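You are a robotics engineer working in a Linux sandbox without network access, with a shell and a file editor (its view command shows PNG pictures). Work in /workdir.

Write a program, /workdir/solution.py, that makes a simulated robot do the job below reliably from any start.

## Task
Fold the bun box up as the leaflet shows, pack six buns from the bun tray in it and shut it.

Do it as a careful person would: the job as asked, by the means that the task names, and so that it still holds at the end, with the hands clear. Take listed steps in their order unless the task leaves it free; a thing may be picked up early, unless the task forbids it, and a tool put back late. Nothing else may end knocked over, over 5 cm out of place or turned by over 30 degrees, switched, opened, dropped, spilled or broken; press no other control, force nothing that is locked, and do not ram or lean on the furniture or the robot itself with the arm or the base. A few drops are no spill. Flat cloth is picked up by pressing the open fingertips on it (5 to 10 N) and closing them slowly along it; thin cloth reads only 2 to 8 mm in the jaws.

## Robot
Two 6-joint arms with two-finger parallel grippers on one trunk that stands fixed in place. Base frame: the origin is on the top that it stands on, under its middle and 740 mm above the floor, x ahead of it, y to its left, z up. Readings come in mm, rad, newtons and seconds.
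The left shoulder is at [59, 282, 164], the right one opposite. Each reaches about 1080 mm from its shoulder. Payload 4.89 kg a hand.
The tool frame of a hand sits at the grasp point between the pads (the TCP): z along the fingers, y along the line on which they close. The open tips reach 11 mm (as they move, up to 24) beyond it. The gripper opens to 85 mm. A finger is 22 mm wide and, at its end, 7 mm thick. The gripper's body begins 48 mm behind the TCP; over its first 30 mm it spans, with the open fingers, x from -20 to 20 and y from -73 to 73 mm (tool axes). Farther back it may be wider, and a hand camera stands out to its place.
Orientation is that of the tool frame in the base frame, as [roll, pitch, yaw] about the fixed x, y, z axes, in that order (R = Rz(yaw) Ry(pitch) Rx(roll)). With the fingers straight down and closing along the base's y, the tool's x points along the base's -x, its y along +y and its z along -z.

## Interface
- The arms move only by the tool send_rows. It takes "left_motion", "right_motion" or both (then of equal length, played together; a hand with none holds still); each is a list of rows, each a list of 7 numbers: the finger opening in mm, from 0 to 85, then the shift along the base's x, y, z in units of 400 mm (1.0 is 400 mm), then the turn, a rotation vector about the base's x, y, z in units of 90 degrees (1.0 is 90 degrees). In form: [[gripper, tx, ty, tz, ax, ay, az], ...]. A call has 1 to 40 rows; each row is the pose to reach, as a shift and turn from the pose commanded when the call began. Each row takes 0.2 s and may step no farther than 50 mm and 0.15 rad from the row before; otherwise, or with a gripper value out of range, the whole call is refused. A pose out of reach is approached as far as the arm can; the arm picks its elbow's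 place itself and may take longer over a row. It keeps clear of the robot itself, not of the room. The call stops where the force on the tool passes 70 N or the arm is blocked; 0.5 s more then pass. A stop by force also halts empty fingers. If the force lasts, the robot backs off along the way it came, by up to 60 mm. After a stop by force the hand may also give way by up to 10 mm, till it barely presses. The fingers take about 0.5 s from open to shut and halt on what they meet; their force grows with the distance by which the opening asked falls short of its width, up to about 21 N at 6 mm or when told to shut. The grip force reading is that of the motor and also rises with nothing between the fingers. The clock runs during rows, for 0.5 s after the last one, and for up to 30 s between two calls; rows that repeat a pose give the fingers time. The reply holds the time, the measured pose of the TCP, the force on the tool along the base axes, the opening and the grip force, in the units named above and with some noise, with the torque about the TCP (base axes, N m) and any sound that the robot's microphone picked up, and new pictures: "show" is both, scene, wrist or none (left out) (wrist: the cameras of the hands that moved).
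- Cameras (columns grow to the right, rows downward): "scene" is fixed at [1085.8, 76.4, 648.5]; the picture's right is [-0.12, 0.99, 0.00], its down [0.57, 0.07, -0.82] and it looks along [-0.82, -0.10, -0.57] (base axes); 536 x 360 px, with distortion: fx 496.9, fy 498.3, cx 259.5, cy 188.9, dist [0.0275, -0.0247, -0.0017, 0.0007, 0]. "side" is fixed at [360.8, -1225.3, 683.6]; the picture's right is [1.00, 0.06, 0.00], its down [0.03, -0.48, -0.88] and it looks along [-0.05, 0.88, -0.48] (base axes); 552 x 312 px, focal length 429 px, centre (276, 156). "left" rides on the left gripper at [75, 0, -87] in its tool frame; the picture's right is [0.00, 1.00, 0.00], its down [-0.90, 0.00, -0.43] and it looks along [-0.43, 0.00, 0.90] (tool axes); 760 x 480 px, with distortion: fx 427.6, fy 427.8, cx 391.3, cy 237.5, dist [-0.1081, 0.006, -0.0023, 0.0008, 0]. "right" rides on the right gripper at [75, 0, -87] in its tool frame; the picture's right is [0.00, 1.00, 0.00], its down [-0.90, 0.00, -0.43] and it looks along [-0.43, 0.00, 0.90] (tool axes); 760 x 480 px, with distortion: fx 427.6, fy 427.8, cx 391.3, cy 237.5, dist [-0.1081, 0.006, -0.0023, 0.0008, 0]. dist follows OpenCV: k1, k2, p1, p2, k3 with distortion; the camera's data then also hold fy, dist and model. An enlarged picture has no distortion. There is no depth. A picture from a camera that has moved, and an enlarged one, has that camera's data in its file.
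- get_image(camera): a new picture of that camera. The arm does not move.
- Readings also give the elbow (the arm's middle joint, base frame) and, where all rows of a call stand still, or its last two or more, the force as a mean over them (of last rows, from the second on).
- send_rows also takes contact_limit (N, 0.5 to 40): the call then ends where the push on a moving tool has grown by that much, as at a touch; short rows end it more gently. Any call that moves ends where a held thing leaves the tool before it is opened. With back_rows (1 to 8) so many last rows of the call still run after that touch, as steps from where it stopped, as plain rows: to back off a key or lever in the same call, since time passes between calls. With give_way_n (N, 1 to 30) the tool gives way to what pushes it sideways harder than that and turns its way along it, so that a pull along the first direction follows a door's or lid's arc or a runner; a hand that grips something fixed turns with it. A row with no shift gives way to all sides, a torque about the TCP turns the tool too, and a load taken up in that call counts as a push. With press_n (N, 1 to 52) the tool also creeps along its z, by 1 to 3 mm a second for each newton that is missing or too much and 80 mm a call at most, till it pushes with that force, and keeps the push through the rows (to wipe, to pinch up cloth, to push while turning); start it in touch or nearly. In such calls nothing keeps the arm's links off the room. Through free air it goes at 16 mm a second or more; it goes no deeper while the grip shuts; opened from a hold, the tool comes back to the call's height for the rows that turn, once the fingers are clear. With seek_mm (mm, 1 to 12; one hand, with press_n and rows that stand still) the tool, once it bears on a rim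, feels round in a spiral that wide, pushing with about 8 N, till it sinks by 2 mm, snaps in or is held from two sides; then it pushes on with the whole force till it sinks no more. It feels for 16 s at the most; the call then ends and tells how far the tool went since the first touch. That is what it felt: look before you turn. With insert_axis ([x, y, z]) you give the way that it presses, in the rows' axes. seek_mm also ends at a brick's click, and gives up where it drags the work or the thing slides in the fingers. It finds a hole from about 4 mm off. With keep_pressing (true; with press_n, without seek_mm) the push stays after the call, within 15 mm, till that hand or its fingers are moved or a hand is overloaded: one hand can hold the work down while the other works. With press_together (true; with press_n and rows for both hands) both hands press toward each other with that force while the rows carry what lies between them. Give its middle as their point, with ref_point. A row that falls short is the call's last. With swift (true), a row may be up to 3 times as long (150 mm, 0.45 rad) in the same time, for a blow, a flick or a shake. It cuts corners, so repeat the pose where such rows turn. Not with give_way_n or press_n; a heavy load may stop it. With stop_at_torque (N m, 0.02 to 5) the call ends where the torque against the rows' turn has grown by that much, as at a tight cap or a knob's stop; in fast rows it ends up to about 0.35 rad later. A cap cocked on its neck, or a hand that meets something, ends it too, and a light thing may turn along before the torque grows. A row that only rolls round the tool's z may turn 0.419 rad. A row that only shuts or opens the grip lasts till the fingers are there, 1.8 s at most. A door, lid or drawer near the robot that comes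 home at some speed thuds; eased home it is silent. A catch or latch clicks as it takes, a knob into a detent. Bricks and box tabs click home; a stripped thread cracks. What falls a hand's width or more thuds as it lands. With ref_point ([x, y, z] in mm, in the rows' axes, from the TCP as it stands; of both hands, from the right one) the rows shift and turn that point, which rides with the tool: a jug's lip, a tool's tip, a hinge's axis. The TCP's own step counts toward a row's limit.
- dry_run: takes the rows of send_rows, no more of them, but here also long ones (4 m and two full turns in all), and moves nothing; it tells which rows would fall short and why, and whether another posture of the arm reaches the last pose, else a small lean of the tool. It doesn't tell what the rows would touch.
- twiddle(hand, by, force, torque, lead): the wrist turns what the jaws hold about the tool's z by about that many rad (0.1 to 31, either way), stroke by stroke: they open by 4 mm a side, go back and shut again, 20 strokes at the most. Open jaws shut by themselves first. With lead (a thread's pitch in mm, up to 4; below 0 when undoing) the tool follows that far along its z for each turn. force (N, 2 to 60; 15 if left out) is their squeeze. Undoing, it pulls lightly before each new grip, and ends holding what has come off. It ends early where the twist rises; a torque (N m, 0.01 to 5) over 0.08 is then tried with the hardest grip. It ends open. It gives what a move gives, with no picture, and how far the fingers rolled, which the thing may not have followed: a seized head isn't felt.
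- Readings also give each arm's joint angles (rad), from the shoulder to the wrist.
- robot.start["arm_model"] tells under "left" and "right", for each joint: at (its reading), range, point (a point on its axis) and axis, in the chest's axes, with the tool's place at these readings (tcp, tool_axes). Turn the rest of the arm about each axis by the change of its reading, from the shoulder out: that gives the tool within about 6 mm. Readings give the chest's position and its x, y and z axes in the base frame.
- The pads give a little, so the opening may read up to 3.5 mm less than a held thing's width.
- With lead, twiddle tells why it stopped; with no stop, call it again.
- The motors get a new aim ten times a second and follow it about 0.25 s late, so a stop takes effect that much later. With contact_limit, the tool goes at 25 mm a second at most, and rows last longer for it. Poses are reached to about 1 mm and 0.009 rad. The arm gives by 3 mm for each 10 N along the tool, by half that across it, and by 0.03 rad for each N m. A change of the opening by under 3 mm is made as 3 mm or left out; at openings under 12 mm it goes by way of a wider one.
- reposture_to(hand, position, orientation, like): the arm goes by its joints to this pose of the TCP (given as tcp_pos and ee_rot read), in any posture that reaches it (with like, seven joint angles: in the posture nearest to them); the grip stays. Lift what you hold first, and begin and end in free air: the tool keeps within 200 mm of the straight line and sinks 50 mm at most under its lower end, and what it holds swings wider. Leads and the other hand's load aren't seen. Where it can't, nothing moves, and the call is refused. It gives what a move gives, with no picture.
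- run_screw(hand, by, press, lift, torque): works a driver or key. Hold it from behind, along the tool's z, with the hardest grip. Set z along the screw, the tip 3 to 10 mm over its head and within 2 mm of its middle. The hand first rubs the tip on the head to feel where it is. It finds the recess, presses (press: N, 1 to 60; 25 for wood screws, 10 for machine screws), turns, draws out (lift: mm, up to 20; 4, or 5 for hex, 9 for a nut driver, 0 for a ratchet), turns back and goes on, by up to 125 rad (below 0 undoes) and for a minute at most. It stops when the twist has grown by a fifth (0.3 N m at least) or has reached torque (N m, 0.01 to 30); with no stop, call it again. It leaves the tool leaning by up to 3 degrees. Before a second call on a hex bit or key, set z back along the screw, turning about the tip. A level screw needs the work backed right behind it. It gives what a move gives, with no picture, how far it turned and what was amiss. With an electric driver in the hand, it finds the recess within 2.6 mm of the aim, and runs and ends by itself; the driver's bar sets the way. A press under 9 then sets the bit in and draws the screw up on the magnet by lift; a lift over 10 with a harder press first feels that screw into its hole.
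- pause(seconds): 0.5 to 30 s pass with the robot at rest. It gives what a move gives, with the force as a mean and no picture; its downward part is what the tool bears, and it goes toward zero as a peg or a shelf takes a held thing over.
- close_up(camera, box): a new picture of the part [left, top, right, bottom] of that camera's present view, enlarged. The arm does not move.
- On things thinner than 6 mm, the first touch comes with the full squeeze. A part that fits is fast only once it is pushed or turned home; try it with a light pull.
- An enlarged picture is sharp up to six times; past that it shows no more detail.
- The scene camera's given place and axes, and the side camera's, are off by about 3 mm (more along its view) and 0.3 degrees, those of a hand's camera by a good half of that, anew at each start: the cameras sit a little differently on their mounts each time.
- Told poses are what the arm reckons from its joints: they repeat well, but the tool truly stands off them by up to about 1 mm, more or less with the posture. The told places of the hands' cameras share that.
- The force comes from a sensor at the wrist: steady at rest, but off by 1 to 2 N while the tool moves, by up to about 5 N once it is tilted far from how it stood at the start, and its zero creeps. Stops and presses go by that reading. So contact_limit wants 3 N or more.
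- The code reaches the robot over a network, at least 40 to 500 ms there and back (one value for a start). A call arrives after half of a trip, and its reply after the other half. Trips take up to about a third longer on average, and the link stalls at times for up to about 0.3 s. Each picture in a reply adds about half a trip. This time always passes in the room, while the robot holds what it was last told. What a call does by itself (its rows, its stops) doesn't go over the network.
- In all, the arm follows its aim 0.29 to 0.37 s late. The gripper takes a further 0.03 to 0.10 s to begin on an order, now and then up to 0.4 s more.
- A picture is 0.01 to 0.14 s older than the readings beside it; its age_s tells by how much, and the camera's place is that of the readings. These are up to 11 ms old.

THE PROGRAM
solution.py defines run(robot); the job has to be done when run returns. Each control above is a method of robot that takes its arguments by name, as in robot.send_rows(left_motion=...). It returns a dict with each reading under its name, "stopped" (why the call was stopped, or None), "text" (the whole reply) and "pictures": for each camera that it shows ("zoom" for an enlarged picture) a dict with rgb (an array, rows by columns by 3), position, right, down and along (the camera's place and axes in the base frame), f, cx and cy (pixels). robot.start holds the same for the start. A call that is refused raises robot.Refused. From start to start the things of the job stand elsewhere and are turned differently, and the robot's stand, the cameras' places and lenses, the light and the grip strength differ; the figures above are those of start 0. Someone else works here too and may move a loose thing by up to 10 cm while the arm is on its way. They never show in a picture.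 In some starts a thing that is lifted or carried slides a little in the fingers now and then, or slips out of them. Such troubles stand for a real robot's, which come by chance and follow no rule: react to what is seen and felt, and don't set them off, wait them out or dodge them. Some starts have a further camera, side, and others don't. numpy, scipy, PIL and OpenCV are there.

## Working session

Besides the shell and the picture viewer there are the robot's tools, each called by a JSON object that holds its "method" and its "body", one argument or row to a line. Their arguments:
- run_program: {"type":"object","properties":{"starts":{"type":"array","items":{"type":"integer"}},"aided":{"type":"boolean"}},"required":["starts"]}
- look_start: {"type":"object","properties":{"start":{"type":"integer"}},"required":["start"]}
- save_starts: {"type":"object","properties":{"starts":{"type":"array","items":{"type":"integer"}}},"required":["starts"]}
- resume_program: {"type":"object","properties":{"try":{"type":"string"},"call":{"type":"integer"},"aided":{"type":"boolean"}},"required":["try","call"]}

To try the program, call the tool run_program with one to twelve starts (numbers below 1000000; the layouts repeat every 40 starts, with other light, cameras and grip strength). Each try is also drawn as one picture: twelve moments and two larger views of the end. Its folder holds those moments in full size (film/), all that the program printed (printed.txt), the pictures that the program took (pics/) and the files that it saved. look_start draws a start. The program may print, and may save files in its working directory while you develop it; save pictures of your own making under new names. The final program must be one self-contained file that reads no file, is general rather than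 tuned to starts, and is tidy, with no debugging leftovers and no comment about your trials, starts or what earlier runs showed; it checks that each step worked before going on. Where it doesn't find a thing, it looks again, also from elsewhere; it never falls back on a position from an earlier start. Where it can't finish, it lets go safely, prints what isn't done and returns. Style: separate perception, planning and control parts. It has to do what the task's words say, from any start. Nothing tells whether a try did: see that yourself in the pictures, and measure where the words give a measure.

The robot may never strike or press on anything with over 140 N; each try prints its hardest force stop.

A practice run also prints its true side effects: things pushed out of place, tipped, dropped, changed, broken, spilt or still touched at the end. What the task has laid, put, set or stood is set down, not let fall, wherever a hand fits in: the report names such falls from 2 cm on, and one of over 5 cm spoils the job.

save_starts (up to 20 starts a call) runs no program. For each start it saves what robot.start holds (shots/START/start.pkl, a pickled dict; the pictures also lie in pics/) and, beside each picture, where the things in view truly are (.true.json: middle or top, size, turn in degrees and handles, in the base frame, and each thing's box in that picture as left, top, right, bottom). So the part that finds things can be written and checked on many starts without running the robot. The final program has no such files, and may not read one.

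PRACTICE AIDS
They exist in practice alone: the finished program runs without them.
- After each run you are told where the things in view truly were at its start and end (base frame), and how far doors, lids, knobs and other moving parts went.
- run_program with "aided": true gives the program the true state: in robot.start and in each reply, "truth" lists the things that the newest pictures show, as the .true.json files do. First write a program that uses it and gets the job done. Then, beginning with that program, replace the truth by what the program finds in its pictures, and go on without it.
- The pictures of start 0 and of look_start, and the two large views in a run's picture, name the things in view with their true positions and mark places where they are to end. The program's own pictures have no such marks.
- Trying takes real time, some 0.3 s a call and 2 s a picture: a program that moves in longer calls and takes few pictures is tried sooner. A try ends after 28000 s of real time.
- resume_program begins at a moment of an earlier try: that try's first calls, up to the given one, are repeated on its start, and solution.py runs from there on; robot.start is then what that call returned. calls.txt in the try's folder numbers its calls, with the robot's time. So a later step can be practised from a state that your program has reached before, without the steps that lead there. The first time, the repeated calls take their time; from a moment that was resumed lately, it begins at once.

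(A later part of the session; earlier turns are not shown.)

{"method": "run_program", "body": {
  "starts": [241,244,245,247,249,251,254,256,259,261,268,270],
  "aided": true
}}

```text
start 241: the program ran to its end; ended at 1172 s after 612 calls; force stops 0; side effects: none; picture: runs/058_start241/film.png
truly, at the start (base frame, mm): bun box middle [35.0, -210.0, 2.0], turned 32.0 degrees; bun middle [234.0, 199.0, 18.0], turned -121.0 degrees; bun box inside top [34.0, -208.0, 3.0], turned 32.0 degrees; bun middle [225.0, -2.0, 18.0], turned 38.0 degrees; bun middle [269.0, 77.0, 18.0], turned 172.0 degrees; bun middle [146.0, 42.0, 18.0], turned -29.0 degrees; bun middle [312.0, 156.0, 18.0], turned -54.0 degrees; bun middle [190.0, 121.0, 18.0], turned 105.0 degrees
truly, at the end (base frame, mm): bun box middle [113.0, -184.0, 2.0], turned -94.0 degrees; bun middle [148.0, -130.0, 17.0], turned 80.0 degrees; bun box inside top [114.0, -184.0, 3.0], turned -94.0 degrees; bun middle [141.0, -246.0, 17.0], turned -34.0 degrees; bun middle [145.0, -187.0, 17.0], turned 122.0 degrees; bun middle [91.0, -125.0, 17.0], turned 86.0 degrees; bun middle [82.0, -242.0, 17.0], turned -102.0 degrees; bun middle [86.0, -185.0, 17.0], turned -170.0 degrees
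truly, parts that move: bun box right front ear turns from 90 (shut) to 0 (open) degrees: -0 at the start, -65.6 to 147.1 on the way, 89.6 at the end; bun box left back ear turns from 90 (shut) to 0 (open) degrees: 0 at the start, -67.2 to 142.8 on the way, 89.5 at the end; bun box left lid wing turns from 90 (shut) to 0 (open) degrees: 0 at the start, 0 to 155.2 on the way, 92.5 at the end; bun box back wall turns from 90 (shut) to 0 (open) degrees: -0 at the start, -0.5 to 90.5 on the way, 87.6 at the end; bun box lid turns from 90 (shut) to 0 (open) degrees: 0 at the start, -0.2 to 93.1 on the way, 93.1 at the end; bun box left side turns from 90 (shut) to 0 (open) degrees: 0 at the start, 0 to 157.4 on the way, 89.8 at the end; bun box lid flap turns from 90 (shut) to 0 (open) degrees: 0 at the start, 0 to 111.4 on the way, 86.7 at the end; bun box right lid wing turns from 90 (shut) to 0 (open) degrees: 0 at the start, 0 to 156.8 on the way, 93.5 at the end

start 244: the program ran to its end; ended at 996 s after 548 calls; force stops 0; side effects: bun broken; bun broken; picture: runs/058_start244/film.png
truly, at the start (base frame, mm): bun box middle [113.0, -94.0, 2.0], turned 51.0 degrees; bun middle [335.0, 164.0, 18.0], turned -114.0 degrees; bun box inside top [112.0, -93.0, 3.0], turned 51.0 degrees; bun middle [500.0, 92.0, 18.0], turned 154.0 degrees; bun middle [299.0, 81.0, 18.0], turned -47.0 degrees; bun middle [464.0, 9.0, 18.0], turned -139.0 degrees; bun middle [381.0, 45.0, 18.0], turned 87.0 degrees; bun middle [417.0, 128.0, 18.0], turned 20.0 degrees; bun tray middle [399.0, 87.0, 6.0], turned -114.0 degrees; spelt name plate middle [753.0, 583.0, 28.0], turned 45.0 degrees; bun box right front ear middle [269.0, -60.0, 2.0], turned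 to -0.0 degrees (shut 90.0, open 0.0); wheat name plate middle [714.0, 622.0, 28.0], turned 45.0 degrees
truly, at the end (base frame, mm): bun box middle [112.0, -89.0, 2.0], turned -103.0 degrees; bun middle [158.0, -41.0, 17.0], turned -156.0 degrees; bun box inside top [114.0, -90.0, 3.0], turned -103.0 degrees; bun middle [132.0, -154.0, 17.0], turned 106.0 degrees; bun middle [145.0, -98.0, 17.0], turned -129.0 degrees; bun middle [101.0, -29.0, 17.0], turned -123.0 degrees; bun middle [74.0, -142.0, 17.0], turned 38.0 degrees; bun middle [87.0, -85.0, 17.0], turned 169.0 degrees; bun tray middle [399.0, 87.0, 6.0], turned -114.0 degrees; wheat name plate middle [714.0, 622.0, 28.0], turned 45.0 degrees
truly, parts that move: bun box right front ear turns from 90 (shut) to 0 (open) degrees: -0 at the start, -66.1 to 143.8 on the way, 89.6 at the end; bun box inner wall turns from 90 (shut) to 0 (open) degrees: -0 at the start, -0 to 109.5 on the way, 93.9 at the end; bun box wall top turns from 90 (shut) to 0 (open) degrees: -0 at the start, -0 to 97.4 on the way, 85.3 at the end; bun box front wall turns from 90 (shut) to 0 (open) degrees: -0 at the start, -0 to 90.5 on the way, 89.5 at the end; bun box right side turns from 90 (shut) to 0 (open) degrees: 0 at the start, 0 to 157 on the way, 90 at the end; bun box back wall turns from 90 (shut) to 0 (open) degrees: -0 at the start, -0.5 to 90.5 on the way, 87.6 at the end; bun box left side turns from 90 (shut) to 0 (open) degrees: 0 at the start, 0 to 156.7 on the way, 89.9 at the end; bun box left back ear turns from 90 (shut) to 0 (open) degrees: 0 at the start, -65.2 to 143.5 on the way, 89.5 at the end

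start 245: the program ran to its end; ended at 349 s after 101 calls; force stops 13, the hardest at 118 N; side effects: bun box leaflet is still touched; picture: runs/058_start245/film.png
truly, at the start (base frame, mm): bun box middle [143.0, -253.0, 2.0], turned 41.0 degrees; bun middle [267.0, 19.0, 18.0], turned -15.0 degrees; bun box inside top [142.0, -252.0, 3.0], turned 41.0 degrees; bun middle [315.0, 193.0, 18.0], turned -107.0 degrees; bun middle [402.0, 169.0, 18.0], turned -40.0 degrees; bun middle [291.0, 106.0, 18.0], turned 119.0 degrees; bun middle [354.0, -5.0, 18.0], turned 52.0 degrees; bun middle [378.0, 82.0, 18.0], turned -174.0 degrees; bun tray middle [334.0, 94.0, 6.0], turned -15.0 degrees
truly, at the end (base frame, mm): bun box middle [179.0, -275.0, 2.0], turned 40.0 degrees; bun middle [267.0, 19.0, 18.0], turned -15.0 degrees; bun box inside top [178.0, -273.0, 3.0], turned 40.0 degrees; bun middle [315.0, 193.0, 18.0], turned -107.0 degrees; bun middle [402.0, 169.0, 18.0], turned -40.0 degrees; bun middle [291.0, 106.0, 18.0], turned 119.0 degrees; bun middle [354.0, -5.0, 18.0], turned 52.0 degrees; bun middle [378.0, 82.0, 18.0], turned -174.0 degrees; bun box leaflet middle [-79.0, -26.0, 164.0], turned 106.0 degrees; bun box left lid wing middle [-34.0, -195.0, 2.0], turned to 0.1 degrees (shut 90.0, open 0.0); bun box lid middle [55.0, -125.0, 2.0], turned to 0.1 degrees (shut 90.0, open 0.0); bun box lid flap middle [-2.0, -56.0, 2.0], turned to -0.4 degrees (shut 90.0, open 0.0); bun box left back ear middle [20.0, -278.0, 2.0], turned to 0.1 degrees (shut 90.0, open 0.0); bun box back wall middle [116.0, -198.0, 2.0], turned to -0.0 degrees (shut 90.0, open 0.0); bun box right lid wing middle [141.0, -50.0, 2.0], turned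 to 0.0 degrees (shut 90.0, open 0.0); bun tray middle [334.0, 94.0, 6.0], turned -15.0 degrees
truly, parts that move: bun box right front ear turns from 90 (shut) to 0 (open) degrees: -0 at the start, -0 to -0 on the way, -0 at the end; bun box right back ear turns from 90 (shut) to 0 (open) degrees: 0 at the start, 0 to 0.1 on the way, 0.1 at the end; bun box right lid wing turns from 90 (shut) to 0 (open) degrees: 0 at the start, 0 to 0 on the way, 0 at the end; bun box back wall turns from 90 (shut) to 0 (open) degrees: -0 at the start, -0 to -0 on the way, -0 at the end; bun box right side turns from 90 (shut) to 0 (open) degrees: 0 at the start, 0 to 0 on the way, 0 at the end; bun box lid turns from 90 (shut) to 0 (open) degrees: -0 at the start, -0 to 0.1 on the way, 0.1 at the end; bun box lid flap turns from 90 (shut) to 0 (open) degrees: 0 at the start, -0.6 to 0 on the way, -0.4 at the end; bun box left side turns from 90 (shut) to 0 (open) degrees: 0 at the start, 0 to 0.1 on the way, 0.1 at the end

start 247: the program ran to its end; ended at 1605 s after 761 calls; force stops 0; side effects: none; picture: runs/058_start247/film.png
truly, at the start (base frame, mm): bun box middle [225.0, -55.0, 2.0], turned 27.0 degrees; bun middle [529.0, 257.0, 18.0], turned 172.0 degrees; bun box inside top [224.0, -53.0, 3.0], turned 27.0 degrees; bun middle [516.0, 168.0, 18.0], turned -54.0 degrees; bun middle [440.0, 270.0, 18.0], turned -121.0 degrees; bun middle [503.0, 79.0, 18.0], turned 80.0 degrees; bun middle [427.0, 181.0, 18.0], turned 13.0 degrees; bun middle [414.0, 92.0, 18.0], turned 147.0 degrees; bun box right front ear middle [381.0, -87.0, 2.0], turned to -0.0 degrees (shut 90.0, open 0.0); bun tray middle [472.0, 175.0, 6.0], turned 172.0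 degrees; bun box right side middle [335.0, 2.0, 2.0], turned to 0.0 degrees (shut 90.0, open 0.0); bun box inner wall middle [297.0, -195.0, 2.0], turned to -0.0 degrees (shut 90.0, open 0.0); bun box wall top middle [284.0, -169.0, 2.0], turned to -0.0 degrees (shut 90.0, open 0.0); bun box front wall middle [270.0, -144.0, 2.0], turned to -0.0 degrees (shut 90.0, open 0.0); bun box right lid wing middle [235.0, 173.0, 2.0], turned to 0.0 degrees (shut 90.0, open 0.0)
truly, at the end (base frame, mm): bun box middle [343.0, -84.0, 2.0], turned 81.0 degrees; bun middle [301.0, -137.0, 17.0], turned 169.0 degrees; bun box inside top [341.0, -83.0, 3.0], turned 81.0 degrees; bun middle [319.0, -22.0, 17.0], turned 41.0 degrees; bun middle [310.0, -79.0, 17.0], turned -10.0 degrees; bun middle [364.0, -147.0, 17.0], turned -96.0 degrees; bun middle [381.0, -31.0, 17.0], turned 170.0 degrees; bun middle [372.0, -89.0, 17.0], turned 133.0 degrees; bun box wall top middle [413.0, -95.0, 53.0], turned to 86.6 degrees (shut 90.0, open 0.0); bun box front wall middle [416.0, -96.0, 27.0], turned to 89.4 degrees (shut 90.0, open 0.0); bun box inner wall middle [409.0, -94.0, 28.0], turned to 92.5 degrees (shut 90.0, open 0.0); bun box lid flap middle [405.0, -94.0, 30.0], turned to 86.8 degrees (shut 90.0, open 0.0); bun box left front ear middle [401.0, -164.0, 27.0], turned to 89.6 degrees (shut 90.0, open 0.0); bun box right front ear middle [424.0, -26.0, 27.0], turned to 89.6 degrees (shut 90.0, open 0.0); bun box lid middle [336.0, -82.0, 52.0], turned to 93.0 degrees (shut 90.0, open 0.0); bun tray middle [472.0, 175.0, 6.0], turned 172.0 degrees
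truly, parts that move: bun box right front ear turns from 90 (shut) to 0 (open) degrees: -0 at the start, -68.2 to 145.2 on the way, 89.6 at the end; bun box right side turns from 90 (shut) to 0 (open) degrees: 0 at the start, 0 to 157.7 on the way, 90.3 at the end; bun box inner wall turns from 90 (shut) to 0 (open) degrees: -0 at the start, -0 to 108.5 on the way, 92.5 at the end; bun box wall top turns from 90 (shut) to 0 (open) degrees: -0 at the start, -0 to 97.2 on the way, 86.6 at the end; bun box front wall turns from 90 (shut) to 0 (open) degrees: -0 at the start, -0 to 90.4 on the way, 89.4 at the end; bun box right lid wing turns from 90 (shut) to 0 (open) degrees: 0 at the start, 0 to 155.2 on the way, 91.4 at the end; bun box right back ear turns from 90 (shut) to 0 (open) degrees: 0 at the start, -68.2 to 143.7 on the way, 89.5 at the end; bun box back wall turns from 90 (shut) to 0 (open) degrees: -0 at the start, -0.4 to 90.5 on the way, 87.6 at the end

start 249: the program ran to its end; ended at 1409 s after 611 calls; force stops 0; side effects: none; picture: runs/058_start249/film.png
truly, at the start (base frame, mm): bun box middle [84.0, -156.0, 2.0], turned 51.0 degrees; bun middle [474.0, 163.0, 18.0], turned -47.0 degrees; bun box inside top [82.0, -155.0, 3.0], turned 51.0 degrees; bun middle [406.0, -4.0, 18.0], turned 45.0 degrees; bun middle [357.0, 114.0, 18.0], turned 112.0 degrees; bun middle [391.0, 197.0, 18.0], turned -114.0 degrees; bun middle [323.0, 30.0, 18.0], turned -22.0 degrees; bun middle [440.0, 80.0, 18.0], turned 179.0 degrees; bun tray middle [399.0, 97.0, 6.0], turned -22.0 degrees; bun box right front ear middle [239.0, -121.0, 2.0], turned to -0.0 degrees (shut 90.0, open 0.0); spelt name plate middle [753.0,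 583.0, 28.0], turned 45.0 degrees; wheat name plate middle [714.0, 622.0, 28.0], turned 45.0 degrees; bun box inner wall middle [206.0, -254.0, 2.0], turned to -0.0 degrees (shut 90.0, open 0.0); rye starter jar middle [661.0, 675.0, 49.0], turned 45.0 degrees; bun box wall top middle [184.0, -236.0, 2.0], turned to -0.0 degrees (shut 90.0, open 0.0)
truly, at the end (base frame, mm): bun box middle [137.0, -154.0, 2.0], turned -99.0 degrees; bun middle [177.0, -104.0, 17.0], turned -105.0 degrees; bun box inside top [139.0, -155.0, 3.0], turned -99.0 degrees; bun middle [158.0, -219.0, 17.0], turned 20.0 degrees; bun middle [168.0, -161.0, 17.0], turned 56.0 degrees; bun middle [118.0, -93.0, 17.0], turned 140.0 degrees; bun middle [99.0, -209.0, 17.0], turned -168.0 degrees; bun middle [108.0, -151.0, 17.0], turned -101.0 degrees; bun tray middle [399.0, 97.0, 6.0], turned -22.0 degrees; bun box left back ear middle [219.0, -96.0, 27.0], turned to 89.5 degrees (shut 90.0, open 0.0); bun box back wall middle [211.0, -167.0, 27.0], turned to 87.6 degrees (shut 90.0, open 0.0); spelt name plate middle [753.0, 583.0, 28.0], turned 45.0 degrees; wheat name plate middle [714.0, 622.0, 28.0], turned 45.0 degrees; bun box right back ear middle [196.0, -235.0, 27.0], turned to 89.5 degrees (shut 90.0, open 0.0); rye starter jar middle [661.0, 675.0, 49.0], turned 45.0 degrees; bun box lid middle [144.0, -155.0, 51.0], turned to 93.3 degrees (shut 90.0, open 0.0)
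truly, parts that move: bun box right front ear turns from 90 (shut) to 0 (open) degrees: -0 at the start, -68.5 to 144 on the way, 89.6 at the end; bun box inner wall turns from 90 (shut) to 0 (open) degrees: -0 at the start, -0 to 109 on the way, 92.6 at the end; bun box wall top turns from 90 (shut) to 0 (open) degrees: -0 at the start, -0 to 97.4 on the way, 86.6 at the end; bun box front wall turns from 90 (shut) to 0 (open) degrees: -0 at the start, -0 to 90.2 on the way, 89.4 at the end; bun box right side turns from 90 (shut) to 0 (open) degrees: 0 at the start, 0 to 157.8 on the way, 90 at the end; bun box back wall turns from 90 (shut) to 0 (open) degrees: -0 at the start, -0.4 to 90.5 on the way, 87.6 at the end; bun box lid turns from 90 (shut) to 0 (open) degrees: 0 at the start, -0.1 to 93.3 on the way, 93.3 at the end; bun box left back ear turns from 90 (shut) to 0 (open) degrees: 0 at the start, -65.6 to 146.5 on the way, 89.5 at the end

start 251: the program ran to its end; ended at 499 s after 216 calls; force stops 0; side effects: none; picture: runs/058_start251/film.png
truly, at the start (base frame, mm): bun box middle [60.0, -200.0, 2.0], turned 25.0 degrees; bun middle [320.0, 51.0, 18.0], turned 111.0 degrees; bun box inside top [59.0, -198.0, 3.0], turned 25.0 degrees; bun middle [403.0, 17.0, 18.0], turned 178.0 degrees; bun middle [285.0, -32.0, 18.0], turned -23.0 degrees; bun middle [437.0, 100.0, 18.0], turned -48.0 degrees; bun middle [354.0, 134.0, 18.0], turned -115.0 degrees; bun middle [368.0, -67.0, 18.0], turned 44.0 degrees; bun tray middle [361.0, 34.0, 6.0], turned -23.0 degrees; bun box right front ear middle [215.0, -239.0, 2.0], turned to -0.0 degrees (shut 90.0, open 0.0)
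truly, at the end (base frame, mm): bun box middle [60.0, -200.0, 2.0], turned 25.0 degrees; bun middle [320.0, 51.0, 18.0], turned 111.0 degrees; bun box inside top [59.0, -198.0, 3.0], turned 25.0 degrees; bun middle [403.0, 17.0, 18.0], turned 178.0 degrees; bun middle [285.0, -32.0, 18.0], turned -23.0 degrees; bun middle [437.0, 100.0, 18.0], turned -48.0 degrees; bun middle [354.0, 134.0, 18.0], turned -115.0 degrees; bun middle [368.0, -67.0, 18.0], turned 44.0 degrees; bun tray middle [361.0, 34.0, 6.0], turned -23.0 degrees; bun box right front ear middle [215.0, -239.0, 2.0], turned to -0.0 degrees (shut 90.0, open 0.0)
truly, parts that move: bun box right front ear turns from 90 (shut) to 0 (open) degrees: -0 at the start, -0 to -0 on the way, -0 at the end; bun box inner wall turns from 90 (shut) to 0 (open) degrees: -0 at the start, -0 to -0 on the way, -0 at the end; bun box right side turns from 90 (shut) to 0 (open) degrees: 0 at the start, 0 to 0 on the way, 0 at the end; bun box wall top turns from 90 (shut) to 0 (open) degrees: -0 at the start, -0 to -0 on the way, -0 at the end; bun box front wall turns from 90 (shut) to 0 (open) degrees: -0 at the start, -0 to -0 on the way, -0 at the end; bun box left back ear turns from 90 (shut) to 0 (open) degrees: 0 at the start, 0 to 0 on the way, 0 at the end; bun box left side turns from 90 (shut) to 0 (open) degrees: 0 at the start, 0 to 0 on the way, 0 at the end; bun box left lid wing turns from 90 (shut) to 0 (open) degrees: 0 at the start, 0 to 0 on the way, 0 at the end

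start 254: the program ran to its end; ended at 1555 s after 805 calls; force stops 0; side effects: none; picture: runs/058_start254/film.png
truly, at the start (base frame, mm): bun box middle [153.0, -260.0, 2.0], turned 53.0 degrees; bun middle [361.0, -27.0, 18.0], turned 33.0 degrees; bun box inside top [152.0, -259.0, 3.0], turned 53.0 degrees; bun middle [386.0, 97.0, 18.0], turned -126.0 degrees; bun middle [311.0, 48.0, 18.0], turned 167.0 degrees; bun middle [262.0, 123.0, 18.0], turned -59.0 degrees; bun middle [337.0, 173.0, 18.0], turned 8.0 degrees; bun middle [436.0, 22.0, 18.0], turned 100.0 degrees; bun tray middle [349.0, 73.0, 6.0], turned 33.0 degrees; bun box right front ear middle [308.0, -221.0, 2.0], turned to -0.0 degrees (shut 90.0, open 0.0); bun box inner wall middle [278.0, -354.0, 2.0], turned to -0.0 degrees (shut 90.0, open 0.0)
truly, at the end (base frame, mm): bun box middle [105.0, -110.0, 2.0], turned -107.0 degrees; bun middle [153.0, -67.0, 17.0], turned 76.0 degrees; bun box inside top [107.0, -110.0, 3.0], turned -107.0 degrees; bun middle [118.0, -179.0, 17.0], turned 133.0 degrees; bun middle [136.0, -122.0, 17.0], turned -90.0 degrees; bun middle [93.0, -49.0, 17.0], turned 71.0 degrees; bun middle [59.0, -159.0, 17.0], turned -158.0 degrees; bun middle [76.0, -106.0, 17.0], turned -39.0 degrees; bun box leaflet middle [-289.0, 62.0, 133.0], turned 38.0 degrees; bun tray middle [349.0, 73.0, 6.0], turned 33.0 degrees
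truly, parts that move: bun box right front ear turns from 90 (shut) to 0 (open) degrees: -0 at the start, -65.3 to 145.4 on the way, 89.6 at the end; bun box inner wall turns from 90 (shut) to 0 (open) degrees: -0 at the start, -0 to 108.7 on the way, 91.6 at the end; bun box wall top turns from 90 (shut) to 0 (open) degrees: -0 at the start, -0 to 97.6 on the way, 87.6 at the end; bun box front wall turns from 90 (shut) to 0 (open) degrees: -0 at the start, -0 to 90.5 on the way, 89.4 at the end; bun box left lid wing turns from 90 (shut) to 0 (open) degrees: 0 at the start, 0 to 155.3 on the way, 91.4 at the end; bun box lid flap turns from 90 (shut) to 0 (open) degrees: 0 at the start, 0 to 109.4 on the way, 86.6 at the end; bun box lid turns from 90 (shut) to 0 (open) degrees: -0 at the start, -0.1 to 93.1 on the way, 93.1 at the end; bun box left back ear turns from 90 (shut) to 0 (open) degrees: 0 at the start, -64.1 to 144.2 on the way, 89.5 at the end

start 256: the program ran to its end; ended at 1792 s after 829 calls; force stops 0; side effects: none; picture: runs/058_start256/film.png
truly, at the start (base frame, mm): bun box middle [18.0, -211.0, 2.0], turned 33.0 degrees; bun middle [253.0, -13.0, 18.0], turned 46.0 degrees; bun box inside top [17.0, -210.0, 3.0], turned 33.0 degrees; bun middle [374.0, 121.0, 18.0], turned 138.0 degrees; bun middle [307.0, 181.0, 18.0], turned -155.0 degrees; bun middle [314.0, 54.0, 18.0], turned -88.0 degrees; bun middle [187.0, 48.0, 18.0], turned 113.0 degrees; bun middle [247.0, 114.0, 18.0], turned -21.0 degrees; bun tray middle [280.0, 84.0, 6.0], turned 138.0 degrees
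truly, at the end (base frame, mm): bun box middle [-281.0, -225.0, 2.0], turned -62.0 degrees; bun middle [-277.0, -158.0, 17.0], turned 172.0 degrees; bun box inside top [-279.0, -224.0, 3.0], turned -62.0 degrees; bun middle [-224.0, -261.0, 17.0], turned -91.0 degrees; bun middle [-251.0, -211.0, 17.0], turned -115.0 degrees; bun middle [-329.0, -186.0, 17.0], turned -122.0 degrees; bun middle [-275.0, -289.0, 17.0], turned 144.0 degrees; bun middle [-302.0, -237.0, 17.0], turned 60.0 degrees; bun tray middle [280.0, 84.0, 6.0], turned 138.0 degrees
truly, parts that move: bun box right front ear turns from 90 (shut) to 0 (open) degrees: -0 at the start, -55.7 to 144.3 on the way, 89.6 at the end; bun box back wall turns from 90 (shut) to 0 (open) degrees: -0 at the start, -0.4 to 90.5 on the way, 87.6 at the end; bun box lid turns from 90 (shut) to 0 (open) degrees: 0 at the start, 0 to 93.2 on the way, 93.2 at the end; bun box right back ear turns from 90 (shut) to 0 (open) degrees: 0 at the start, -55.7 to 142.5 on the way, 89.4 at the end; bun box left back ear turns from 90 (shut) to 0 (open) degrees: 0 at the start, -66.4 to 145.9 on the way, 89.5 at the end; bun box right side turns from 90 (shut) to 0 (open) degrees: 0 at the start, 0 to 153.8 on the way, 89.4 at the end; bun box right lid wing turns from 90 (shut) to 0 (open) degrees: 0 at the start, 0 to 154.1 on the way, 91.9 at the end; bun box left lid wing turns from 90 (shut) to 0 (open) degrees: 0 at the start, 0 to 154.5 on the way, 92 at the end

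start 259: the program ran to its end; ended at 264 s after 176 calls; force stops 0; side effects: none; picture: runs/058_start259/film.png
truly, at the start (base frame, mm): bun box middle [110.0, -208.0, 2.0], turned 22.0 degrees; bun middle [440.0, 197.0, 18.0], turned 176.0 degrees; bun box inside top [109.0, -207.0, 3.0], turned 22.0 degrees; bun middle [298.0, 53.0, 18.0], turned 17.0 degrees; bun middle [383.0, 83.0, 18.0], turned -117.0 degrees; bun middle [354.0, 168.0, 18.0], turned -50.0 degrees; bun middle [469.0, 112.0, 18.0], turned 109.0 degrees; bun middle [269.0, 139.0, 18.0], turned 84.0 degrees; bun tray middle [369.0, 125.0, 6.0], turned 109.0 degrees; bun box right front ear middle [262.0, -255.0, 2.0], turned to -0.0 degrees (shut 90.0, open 0.0); bun box right side middle [225.0, -162.0, 2.0], turned to 0.0 degrees (shut 90.0, open 0.0); spelt name plate middle [753.0, 583.0, 28.0], turned 45.0 degrees; bun box right back ear middle [189.0, -70.0, 2.0], turned to 0.0 degrees (shut 90.0, open 0.0); wheat name plate middle [714.0, 622.0, 28.0], turned 45.0 degrees
truly, at the end (base frame, mm): bun box middle [110.0, -208.0, 2.0], turned 22.0 degrees; bun middle [440.0, 197.0, 18.0], turned 176.0 degrees; bun box inside top [109.0, -207.0, 3.0], turned 22.0 degrees; bun middle [298.0, 53.0, 18.0], turned 17.0 degrees; bun middle [383.0, 83.0, 18.0], turned -117.0 degrees; bun middle [354.0, 168.0, 18.0], turned -50.0 degrees; bun middle [469.0, 112.0, 18.0], turned 109.0 degrees; bun middle [269.0, 139.0, 18.0], turned 84.0 degrees; bun tray middle [369.0, 125.0, 6.0], turned 109.0 degrees; bun box right front ear middle [262.0, -255.0, 2.0], turned to -0.0 degrees (shut 90.0, open 0.0); bun box right side middle [225.0, -162.0, 2.0], turned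 to 0.0 degrees (shut 90.0, open 0.0); spelt name plate middle [753.0, 583.0, 28.0], turned 45.0 degrees; bun box right back ear middle [189.0, -70.0, 2.0], turned to 0.0 degrees (shut 90.0, open 0.0); wheat name plate middle [714.0, 622.0, 28.0], turned 45.0 degrees
truly, parts that move: bun box right front ear turns from 90 (shut) to 0 (open) degrees: -0 at the start, -0 to -0 on the way, -0 at the end; bun box right side turns from 90 (shut) to 0 (open) degrees: 0 at the start, 0 to 0 on the way, 0 at the end; bun box right back ear turns from 90 (shut) to 0 (open) degrees: 0 at the start, 0 to 0 on the way, 0 at the end; bun box front wall turns from 90 (shut) to 0 (open) degrees: -0 at the start, -0 to -0 on the way, -0 at the end; bun box right lid wing turns from 90 (shut) to 0 (open) degrees: 0 at the start, 0 to 0 on the way, 0 at the end; bun box wall top turns from 90 (shut) to 0 (open) degrees: -0 at the start, -0 to -0 on the way, -0 at the end; bun box inner wall turns from 90 (shut) to 0 (open) degrees: -0 at the start, -0 to -0 on the way, -0 at the end; bun box left lid wing turns from 90 (shut) to 0 (open) degrees: 0 at the start, 0 to 0 on the way, 0 at the end

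start 261: the program ran to its end; ended at 1197 s after 558 calls; force stops 0; side effects: none; picture: runs/058_start261/film.png
truly, at the start (base frame, mm): bun box middle [267.0, -155.0, 2.0], turned 34.0 degrees; bun middle [499.0, 47.0, 18.0], turned 49.0 degrees; bun box inside top [266.0, -154.0, 3.0], turned 34.0 degrees; bun middle [526.0, 133.0, 18.0], turned -177.0 degrees; bun middle [441.0, 161.0, 18.0], turned 116.0 degrees; bun middle [468.0, 246.0, 18.0], turned -110.0 degrees; bun middle [554.0, 219.0, 18.0], turned -43.0 degrees; bun middle [413.0, 75.0, 18.0], turned -18.0 degrees; bun box right front ear middle [426.0, -168.0, 2.0], turned to -0.0 degrees (shut 90.0, open 0.0); bun tray middle [483.0, 147.0, 6.0], turned -18.0 degrees; bun box right side middle [370.0, -85.0, 2.0], turned to 0.0 degrees (shut 90.0, open 0.0); bun box inner wall middle [355.0, -285.0, 2.0], turned to -0.0 degrees (shut 90.0, open 0.0); bun box wall top middle [339.0, -262.0, 2.0], turned to -0.0 degrees (shut 90.0, open 0.0); bun box front wall middle [323.0, -238.0, 2.0], turned to -0.0 degrees (shut 90.0, open 0.0); bun box right back ear middle [314.0, -3.0, 2.0], turned to 0.0 degrees (shut 90.0, open 0.0); bun box back wall middle [211.0, -73.0, 2.0], turned to -0.0 degrees (shut 90.0, open 0.0)
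truly, at the end (base frame, mm): bun box middle [328.0, -135.0, 2.0], turned 43.0 degrees; bun middle [264.0, -149.0, 17.0], turned -47.0 degrees; bun box inside top [327.0, -133.0, 3.0], turned 43.0 degrees; bun middle [350.0, -70.0, 17.0], turned 32.0 degrees; bun middle [307.0, -111.0, 17.0], turned 83.0 degrees; bun middle [304.0, -191.0, 17.0], turned 163.0 degrees; bun middle [390.0, -112.0, 17.0], turned -159.0 degrees; bun middle [345.0, -153.0, 17.0], turned -77.0 degrees; bun box right front ear middle [427.0, -140.0, 27.0], turned to 89.6 degrees (shut 90.0, open 0.0); bun box wall top middle [376.0, -187.0, 53.0], turned to 84.5 degrees (shut 90.0, open 0.0); bun box right lid wing middle [394.0, -68.0, 32.0], turned to 92.1 degrees (shut 90.0, open 0.0); bun box right side middle [401.0, -68.0, 27.0], turned to 90.2 degrees (shut 90.0, open 0.0); bun box front wall middle [378.0, -189.0, 27.0], turned to 89.5 degrees (shut 90.0, open 0.0); bun box inner wall middle [374.0, -184.0, 28.0], turned to 94.7 degrees (shut 90.0, open 0.0); bun box lid flap middle [371.0, -181.0, 29.0], turned to 86.4 degrees (shut 90.0, open 0.0); bun box lid middle [323.0, -129.0, 51.0], turned to 93.3 degrees (shut 90.0, open 0.0)
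truly, parts that move: bun box right front ear turns from 90 (shut) to 0 (open) degrees: -0 at the start, -68.3 to 145.3 on the way, 89.6 at the end; bun box right side turns from 90 (shut) to 0 (open) degrees: 0 at the start, 0 to 157.7 on the way, 90.2 at the end; bun box inner wall turns from 90 (shut) to 0 (open) degrees: -0 at the start, -0 to 109.2 on the way, 94.7 at the end; bun box wall top turns from 90 (shut) to 0 (open) degrees: -0 at the start, -0 to 97.2 on the way, 84.5 at the end; bun box front wall turns from 90 (shut) to 0 (open) degrees: -0 at the start, -0 to 90.4 on the way, 89.5 at the end; bun box right back ear turns from 90 (shut) to 0 (open) degrees: 0 at the start, -68.2 to 147.3 on the way, 89.5 at the end; bun box back wall turns from 90 (shut) to 0 (open) degrees: -0 at the start, -0.4 to 90.5 on the way, 87.6 at the end; bun box right lid wing turns from 90 (shut) to 0 (open) degrees: 0 at the start, 0 to 154.6 on the way, 92.1 at the end

start 268: the program ran to its end; ended at 474 s after 235 calls; force stops 0; side effects: none; picture: runs/058_start268/film.png
truly, at the start (base frame, mm): bun box middle [91.0, -153.0, 2.0], turned 22.0 degrees; bun middle [317.0, 31.0, 18.0], turned 5.0 degrees; bun box inside top [90.0, -151.0, 3.0], turned 22.0 degrees; bun middle [391.0, 218.0, 18.0], turned -20.0 degrees; bun middle [302.0, 210.0, 18.0], turned -87.0 degrees; bun middle [399.0, 129.0, 18.0], turned -154.0 degrees; bun middle [407.0, 39.0, 18.0], turned 72.0 degrees; bun middle [309.0, 121.0, 18.0], turned 139.0 degrees; spelt name plate middle [753.0, 583.0, 28.0], turned 45.0 degrees; wheat name plate middle [714.0, 622.0, 28.0], turned 45.0 degrees; rye starter jar middle [661.0, 675.0, 49.0], turned 45.0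 degrees; rye name plate middle [824.0, 654.0, 28.0], turned 45.0 degrees; bun tray middle [354.0, 125.0, 6.0], turned 5.0 degrees; barley name plate middle [785.0, 693.0, 28.0], turned 45.0 degrees; parts board middle [700.0, 707.0, 10.0], turned 45.0 degrees; wheat starter jar middle [594.0, 742.0, 49.0], turned 45.0 degrees
truly, at the end (base frame, mm): bun box middle [91.0, -153.0, 2.0], turned 22.0 degrees; bun middle [317.0, 31.0, 18.0], turned 5.0 degrees; bun box inside top [90.0, -151.0, 3.0], turned 22.0 degrees; bun middle [391.0, 218.0, 18.0], turned -20.0 degrees; bun middle [302.0, 210.0, 18.0], turned -87.0 degrees; bun middle [399.0, 129.0, 18.0], turned -154.0 degrees; bun middle [407.0, 39.0, 18.0], turned 72.0 degrees; bun middle [309.0, 121.0, 18.0], turned 139.0 degrees; spelt name plate middle [753.0, 583.0, 28.0], turned 45.0 degrees; wheat name plate middle [714.0, 622.0, 28.0], turned 45.0 degrees; rye starter jar middle [661.0, 675.0, 49.0], turned 45.0 degrees; rye name plate middle [824.0, 654.0, 28.0], turned 45.0 degrees; bun tray middle [354.0, 125.0, 6.0], turned 5.0 degrees; barley name plate middle [785.0, 693.0, 28.0], turned 45.0 degrees; parts board middle [700.0, 707.0, 10.0], turned 45.0 degrees; wheat starter jar middle [594.0, 742.0, 49.0], turned 45.0 degrees
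truly, parts that move: bun box right front ear turns from 90 (shut) to 0 (open) degrees: -0 at the start, -0 to -0 on the way, -0 at the end; bun box right side turns from 90 (shut) to 0 (open) degrees: 0 at the start, 0 to 0 on the way, 0 at the end; bun box back wall turns from 90 (shut) to 0 (open) degrees: -0 at the start, -0 to -0 on the way, -0 at the end; bun box right back ear turns from 90 (shut) to 0 (open) degrees: 0 at the start, 0 to 0 on the way, 0 at the end; bun box lid turns from 90 (shut) to 0 (open) degrees: 0 at the start, 0 to 0 on the way, 0 at the end; bun box left back ear turns from 90 (shut) to 0 (open) degrees: 0 at the start, 0 to 0 on the way, 0 at the end; bun box left side turns from 90 (shut) to 0 (open) degrees: 0 at the start, 0 to 0 on the way, 0 at the end; bun box front wall turns from 90 (shut) to 0 (open) degrees: -0 at the start, -0 to -0 on the way, -0 at the end

start 270: the program ran to its end; ended at 972 s after 490 calls; force stops 0; side effects: none; picture: runs/058_start270/film.png
truly, at the start (base frame, mm): bun box middle [181.0, -159.0, 2.0], turned 53.0 degrees; bun middle [508.0, 244.0, 18.0], turned -47.0 degrees; bun box inside top [180.0, -158.0, 3.0], turned 53.0 degrees; bun middle [359.0, 110.0, 18.0], turned -22.0 degrees; bun middle [475.0, 161.0, 18.0], turned 179.0 degrees; bun middle [392.0, 194.0, 18.0], turned 112.0 degrees; bun middle [425.0, 277.0, 18.0], turned -114.0 degrees; bun middle [442.0, 77.0, 18.0], turned 45.0 degrees; bun box right front ear middle [336.0, -119.0, 2.0], turned to -0.0 degrees (shut 90.0, open 0.0); wheat name plate middle [785.0, 693.0, 28.0], turned 45.0 degrees; rye starter jar middle [732.0, 746.0, 49.0], turned 45.0 degrees; bun box inner wall middle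 [307.0, -253.0, 2.0], turned to -0.0 degrees (shut 90.0, open 0.0); wheat starter jar middle [665.0, 813.0, 49.0], turned 45.0 degrees; bun box wall top middle [284.0, -236.0, 2.0], turned to -0.0 degrees (shut 90.0, open 0.0); bun box right side middle [256.0, -59.0, 2.0], turned to 0.0 degrees (shut 90.0, open 0.0); bun box front wall middle [261.0, -218.0, 2.0], turned to -0.0 degrees (shut 90.0, open 0.0)
truly, at the end (base frame, mm): bun box middle [351.0, -93.0, 2.0], turned 63.0 degrees; bun middle [294.0, -130.0, 17.0], turned -71.0 degrees; bun box inside top [349.0, -92.0, 3.0], turned 63.0 degrees; bun middle [348.0, -25.0, 17.0], turned -32.0 degrees; bun middle [321.0, -78.0, 17.0], turned 168.0 degrees; bun middle [349.0, -156.0, 17.0], turned 88.0 degrees; bun middle [400.0, -51.0, 17.0], turned -73.0 degrees; bun middle [374.0, -104.0, 17.0], turned -141.0 degrees; bun box wall top middle [414.0, -125.0, 53.0], turned to 83.2 degrees (shut 90.0, open 0.0); bun box right front ear middle [445.0, -63.0, 27.0], turned to 89.6 degrees (shut 90.0, open 0.0); bun box front wall middle [417.0, -126.0, 27.0], turned to 89.5 degrees (shut 90.0, open 0.0); bun box inner wall middle [411.0, -123.0, 28.0], turned to 95.9 degrees (shut 90.0, open 0.0); bun box lid flap middle [407.0, -121.0, 29.0], turned to 86.4 degrees (shut 90.0, open 0.0); bun box lid middle [345.0, -90.0, 51.0], turned to 93.3 degrees (shut 90.0, open 0.0); bun box left front ear middle [383.0, -187.0, 27.0], turned to 89.6 degrees (shut 90.0, open 0.0); bun box right lid wing middle [389.0, -7.0, 32.0], turned to 92.4 degrees (shut 90.0, open 0.0)
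truly, parts that move: bun box right front ear turns from 90 (shut) to 0 (open) degrees: -0 at the start, -68.1 to 150.7 on the way, 89.6 at the end; bun box inner wall turns from 90 (shut) to 0 (open) degrees: -0 at the start, -0 to 109.3 on the way, 95.9 at the end; bun box wall top turns from 90 (shut) to 0 (open) degrees: -0 at the start, -0 to 97.3 on the way, 83.2 at the end; bun box right side turns from 90 (shut) to 0 (open) degrees: 0 at the start, 0 to 157.6 on the way, 90.3 at the end; bun box front wall turns from 90 (shut) to 0 (open) degrees: -0 at the start, -0 to 90.5 on the way, 89.5 at the end; bun box right back ear turns from 90 (shut) to 0 (open) degrees: 0 at the start, -68 to 146.4 on the way, 89.5 at the end; bun box right lid wing turns from 90 (shut) to 0 (open) degrees: 0 at the start, 0 to 155.1 on the way, 92.4 at the end; bun box back wall turns from 90 (shut) to 0 (open) degrees: -0 at the start, -0.1 to 90.5 on the way, 87.6 at the end
```

```bash
cd /workdir; ./sum 058; grep -h "nearest" -B1 runs/058*/log.txt | grep -v "^--" | sed 's/^\[[0-9|]*\] *//' | paste - - | sed 's/np.int64//g' | sort | uniq -c | sort -rn | head -40
```

```text
== start241 [612|1172|1987] END LEAF@15 >l rwL >l lwR >r rbeR >r rfeL >r lfeL >r lbeL >l frR >r flR lwiL >r rwiR >r baL@419 buLx6@442 liR@545 LEAF@581
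== start244 [548|996|1800] END >r lwR rwL rfeR >r lfeR >r rbeR >r lbeR >r frR >r lwiL >r flL rwiR [right wing has not stayed.]@348 rwiR baL@380 buRx6@403 liR@512
== start245 [101|349|1094] END LEAF@15 [arm can't take that pose from this posture (right hand).]@26 [no way for arms.]x6@26 rwL [right hand: stopped in row 8 (right hand): force on tool passed its limit at 70 N (reading]@38 rwL [right hand: stopped in row 8 (right hand): force on tool passed its limit at 107 N (readin]@45 rwL [right hand: stopped in row 7 (right hand): force on tool passed its limit at 84 N (reading]@52 rwL [right hand: stopped in row 5 (right hand): force on tool passed its limit at 96 N (reading]@59 rwL [right hand: stopped in row 5 (right hand): force on tool passed its limit at 91 N (reading]@66 rwL [Giving up: right hand: stopped in row 4 (right hand): force on tool passed its limit at 10]@73 [right hand: stopped in row 6 (right hand): force on tool passed its limit at 89 N (reading]@77 [right hand: stopped in row 5 (right hand): force on tool passed its limit at 90 N (reading]@81 [right hand: s
== start247 [761|1605|2266] END LEAF@15 rwL >l lwR rfeL >l rbeL >l lbeL >l lfeL frR rwiL >l lwiR >l flR >l baR@376 >l buLx6@412 >l liL@528 [lid does not go down.]@549 liL@562 LEAF@600 [a finger met leaflet.]@608 LEAF@631 [a finger met leaflet.]@641 LEAF@662 [a finger met leaflet.]@674 LEAF@697 [a finger met leaflet.]@705 LEAF@726
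== start249 [611|1409|2151] END LEAF@15 >r rwL lwR rfeL >l rbeL >r lbeR >l lfeR >l frR flL >r rwiR >r lwiL >l baR@401 buLx6@430 liR@541 LEAF@578
== start251 [216|498|939] END LEAF@15 [DRY right hand would fall short: row 1, 2, 3, 4, 5, 6, 7 (row 1: arm would meet robot's bo]@22 [arm would meet robot's body (right hand).]@22 LEAF@43 [DRY right hand would fall short: row 1, 2, 3, 4, 5, 6, 7, 8 (row 1: arm would meet robot's]@50 [arm would meet robot's body (right hand).]@50 LEAF@73 [DRY right hand would fall short: row 1, 2, 3, 4, 5, 6, 7, 8 (row 1: arm would meet robot's]@78 [arm would meet robot's body (right hand).]@78 LEAF@101 [DRY right hand would fall short: row 1, 2, 3, 4, 5, 6, 7 (row 1: arm would meet robot's bo]@108 [arm would meet robot's body (right hand).]@108 LEAF@129 [DRY right hand would fall short: row 26, 27, 28 (row 26: arm would meet robot's body; shor]@132 [DRY right hand would fall short: row 1, 2, 3, 4, 5, 6, 7, 8 (row 1: arm would meet robot's]@137 [arm would meet robot's body (right hand).]@137 [no hand can take leaflet.]x2@164 [there i
== start254 [805|1555|2302] END LEAF@15 rwL >l lwR rbeL lbeR >l rfeL >l lfeR frR flL >r lwiL rwiR >r baR@337 buL@362 [left hand: stopped in row 4 (left hand): held thing left tool; commanded pose is now measu]@371 buLx6@386 liR@487 [lid does not go down.]@510 >l liL@536 [lid has not stayed shut.]@567 liR@571 LEAF@607 [a finger met leaflet.]@615 LEAF@636 [a finger met leaflet.]@648 LEAF@671 [a finger met leaflet.]@681 LEAF@702 [a finger met leaflet.]@712 LEAF@735 [a finger met leaflet.]@743 LEAF@764 [a finger met leaflet.]@776 LEAF@797 [Not tidied up: a finger met leaflet.]@805
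== start256 [829|1792|2625] END LEAF@15 rwL >l lwR >l lbeR rfeL >l lfeR >l rbeL >l frR lwiR >l flR >l rwiR >l baR@392 >l [arm would meet other arm (left hand).]@425 [DRY left hand would fall short: row 1, 2, 3, 4, 5, 6, 7, 8, 9, 10, 11, 12, 13, 14, 15, 16,]@430 [DRY left hand would fall short: row 2, 3, 4, 5, 6, 7, 8, 9, 10, 11, 12, 13 (row 2: arm wou]x2@431 buRx2@446 [right hand: stopped in row 1 (right hand): held thing left tool; commanded pose is now mea]@475 buRx5@496 >r liR@598 LEAF@636 [DRY right hand would fall short: row 11 (row 11: arm would meet robot's body; short by 13.]@641 [arm would meet robot's body (right hand).]@641 LEAF@662 [DRY right hand would fall short: row 10, 11 (row 10: arm would meet robot's body; short by]@669 [arm would meet robot's body (right hand).]@669 LEAF@690 [a finger met leaflet.]@700 LEAF@721 [a finger met leaflet.]@729 LEAF@750 [leaflet has not come along.]@779 LEAF@798
== start259 [176|264|658] END LEAF@15 [DRY right hand would fall short: row 9, 10, 11, 12 (row 9: arm would meet robot's body; sh]x4@20 [DRY right hand would fall short: row 12, 13, 14, 15, 16 (row 12: arm would meet robot's bo]@24 [DRY right hand would fall short: row 14, 15, 16 (row 14: arm would meet robot's body; shor]@25 [controller refuses every way.]@25 [no hand can take leaflet.]x6@48 [there is no room for next step.]x5@151 [Giving up: there is no room for next step]@171
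== start261 [558|1197|1949] END rwL lwR [left wall has not stayed.]@61 lwR rfeR rbeL >l lbeR >l lfeR frL rwiL lwiR >l flR baR@310 >l buR@346 [jaws did not get bun.]@355 >l buRx6@387 >l liR@522
== start268 [235|474|925] END LEAF@15 [a finger met leaflet.]@25 LEAF@46 [a finger met leaflet.]@56 LEAF@77 [a finger met leaflet.]@85 LEAF@106 [a finger met leaflet.]@116 LEAF@137 [a finger met leaflet.]@147 LEAF@170 [a finger met leaflet.]@178 LEAF@201 [a finger met leaflet.]@209 [there is no room for next step.]x5@212 [Giving up: there is no room for next step]@227
== start270 [490|972|1812] END rwL >r lwR rfeR rbeL >l lfeR lbeR frL >l lwiR rwiL >l flR baR@300 >l buRx6@336 >l liL@454
      5 LEARN the arm would meet the robot's body (right hand)	nearest ((11), (1)) 252
      3 LEARN the arm would meet the robot's body (right hand)	nearest ((11), (1)) 219
      2 LEARN the arm would meet the robot's body (left hand)	nearest ((6), (3)) 45
      1 LEARN the arm would meet the robot's body (right hand)	nearest ((11), (1)) 254
      1 LEARN the arm would meet the robot's body (right hand)	nearest ((11), (1)) 224
      1 LEARN the arm would meet the robot's body (right hand)	nearest ((11), (1)) 222
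      1 LEARN the arm would meet the robot's body (right hand)	nearest ((11), (1)) 221
      1 LEARN the arm would meet the robot's body (right hand)	nearest ((11), (0)) 210
      1 LEARN the arm would meet the robot's body (right hand)	nearest ((11), (0)) 198
      1 LEARN the arm would meet the other arm (left hand)	nearest ((6), (4)) 6
      1 LEARN the arm would meet the other arm (left hand)	nearest ((6), (3)) 12
      1 LEARN the arm can't take that pose from this posture (right hand)	nearest ((3), (2)) 281
```

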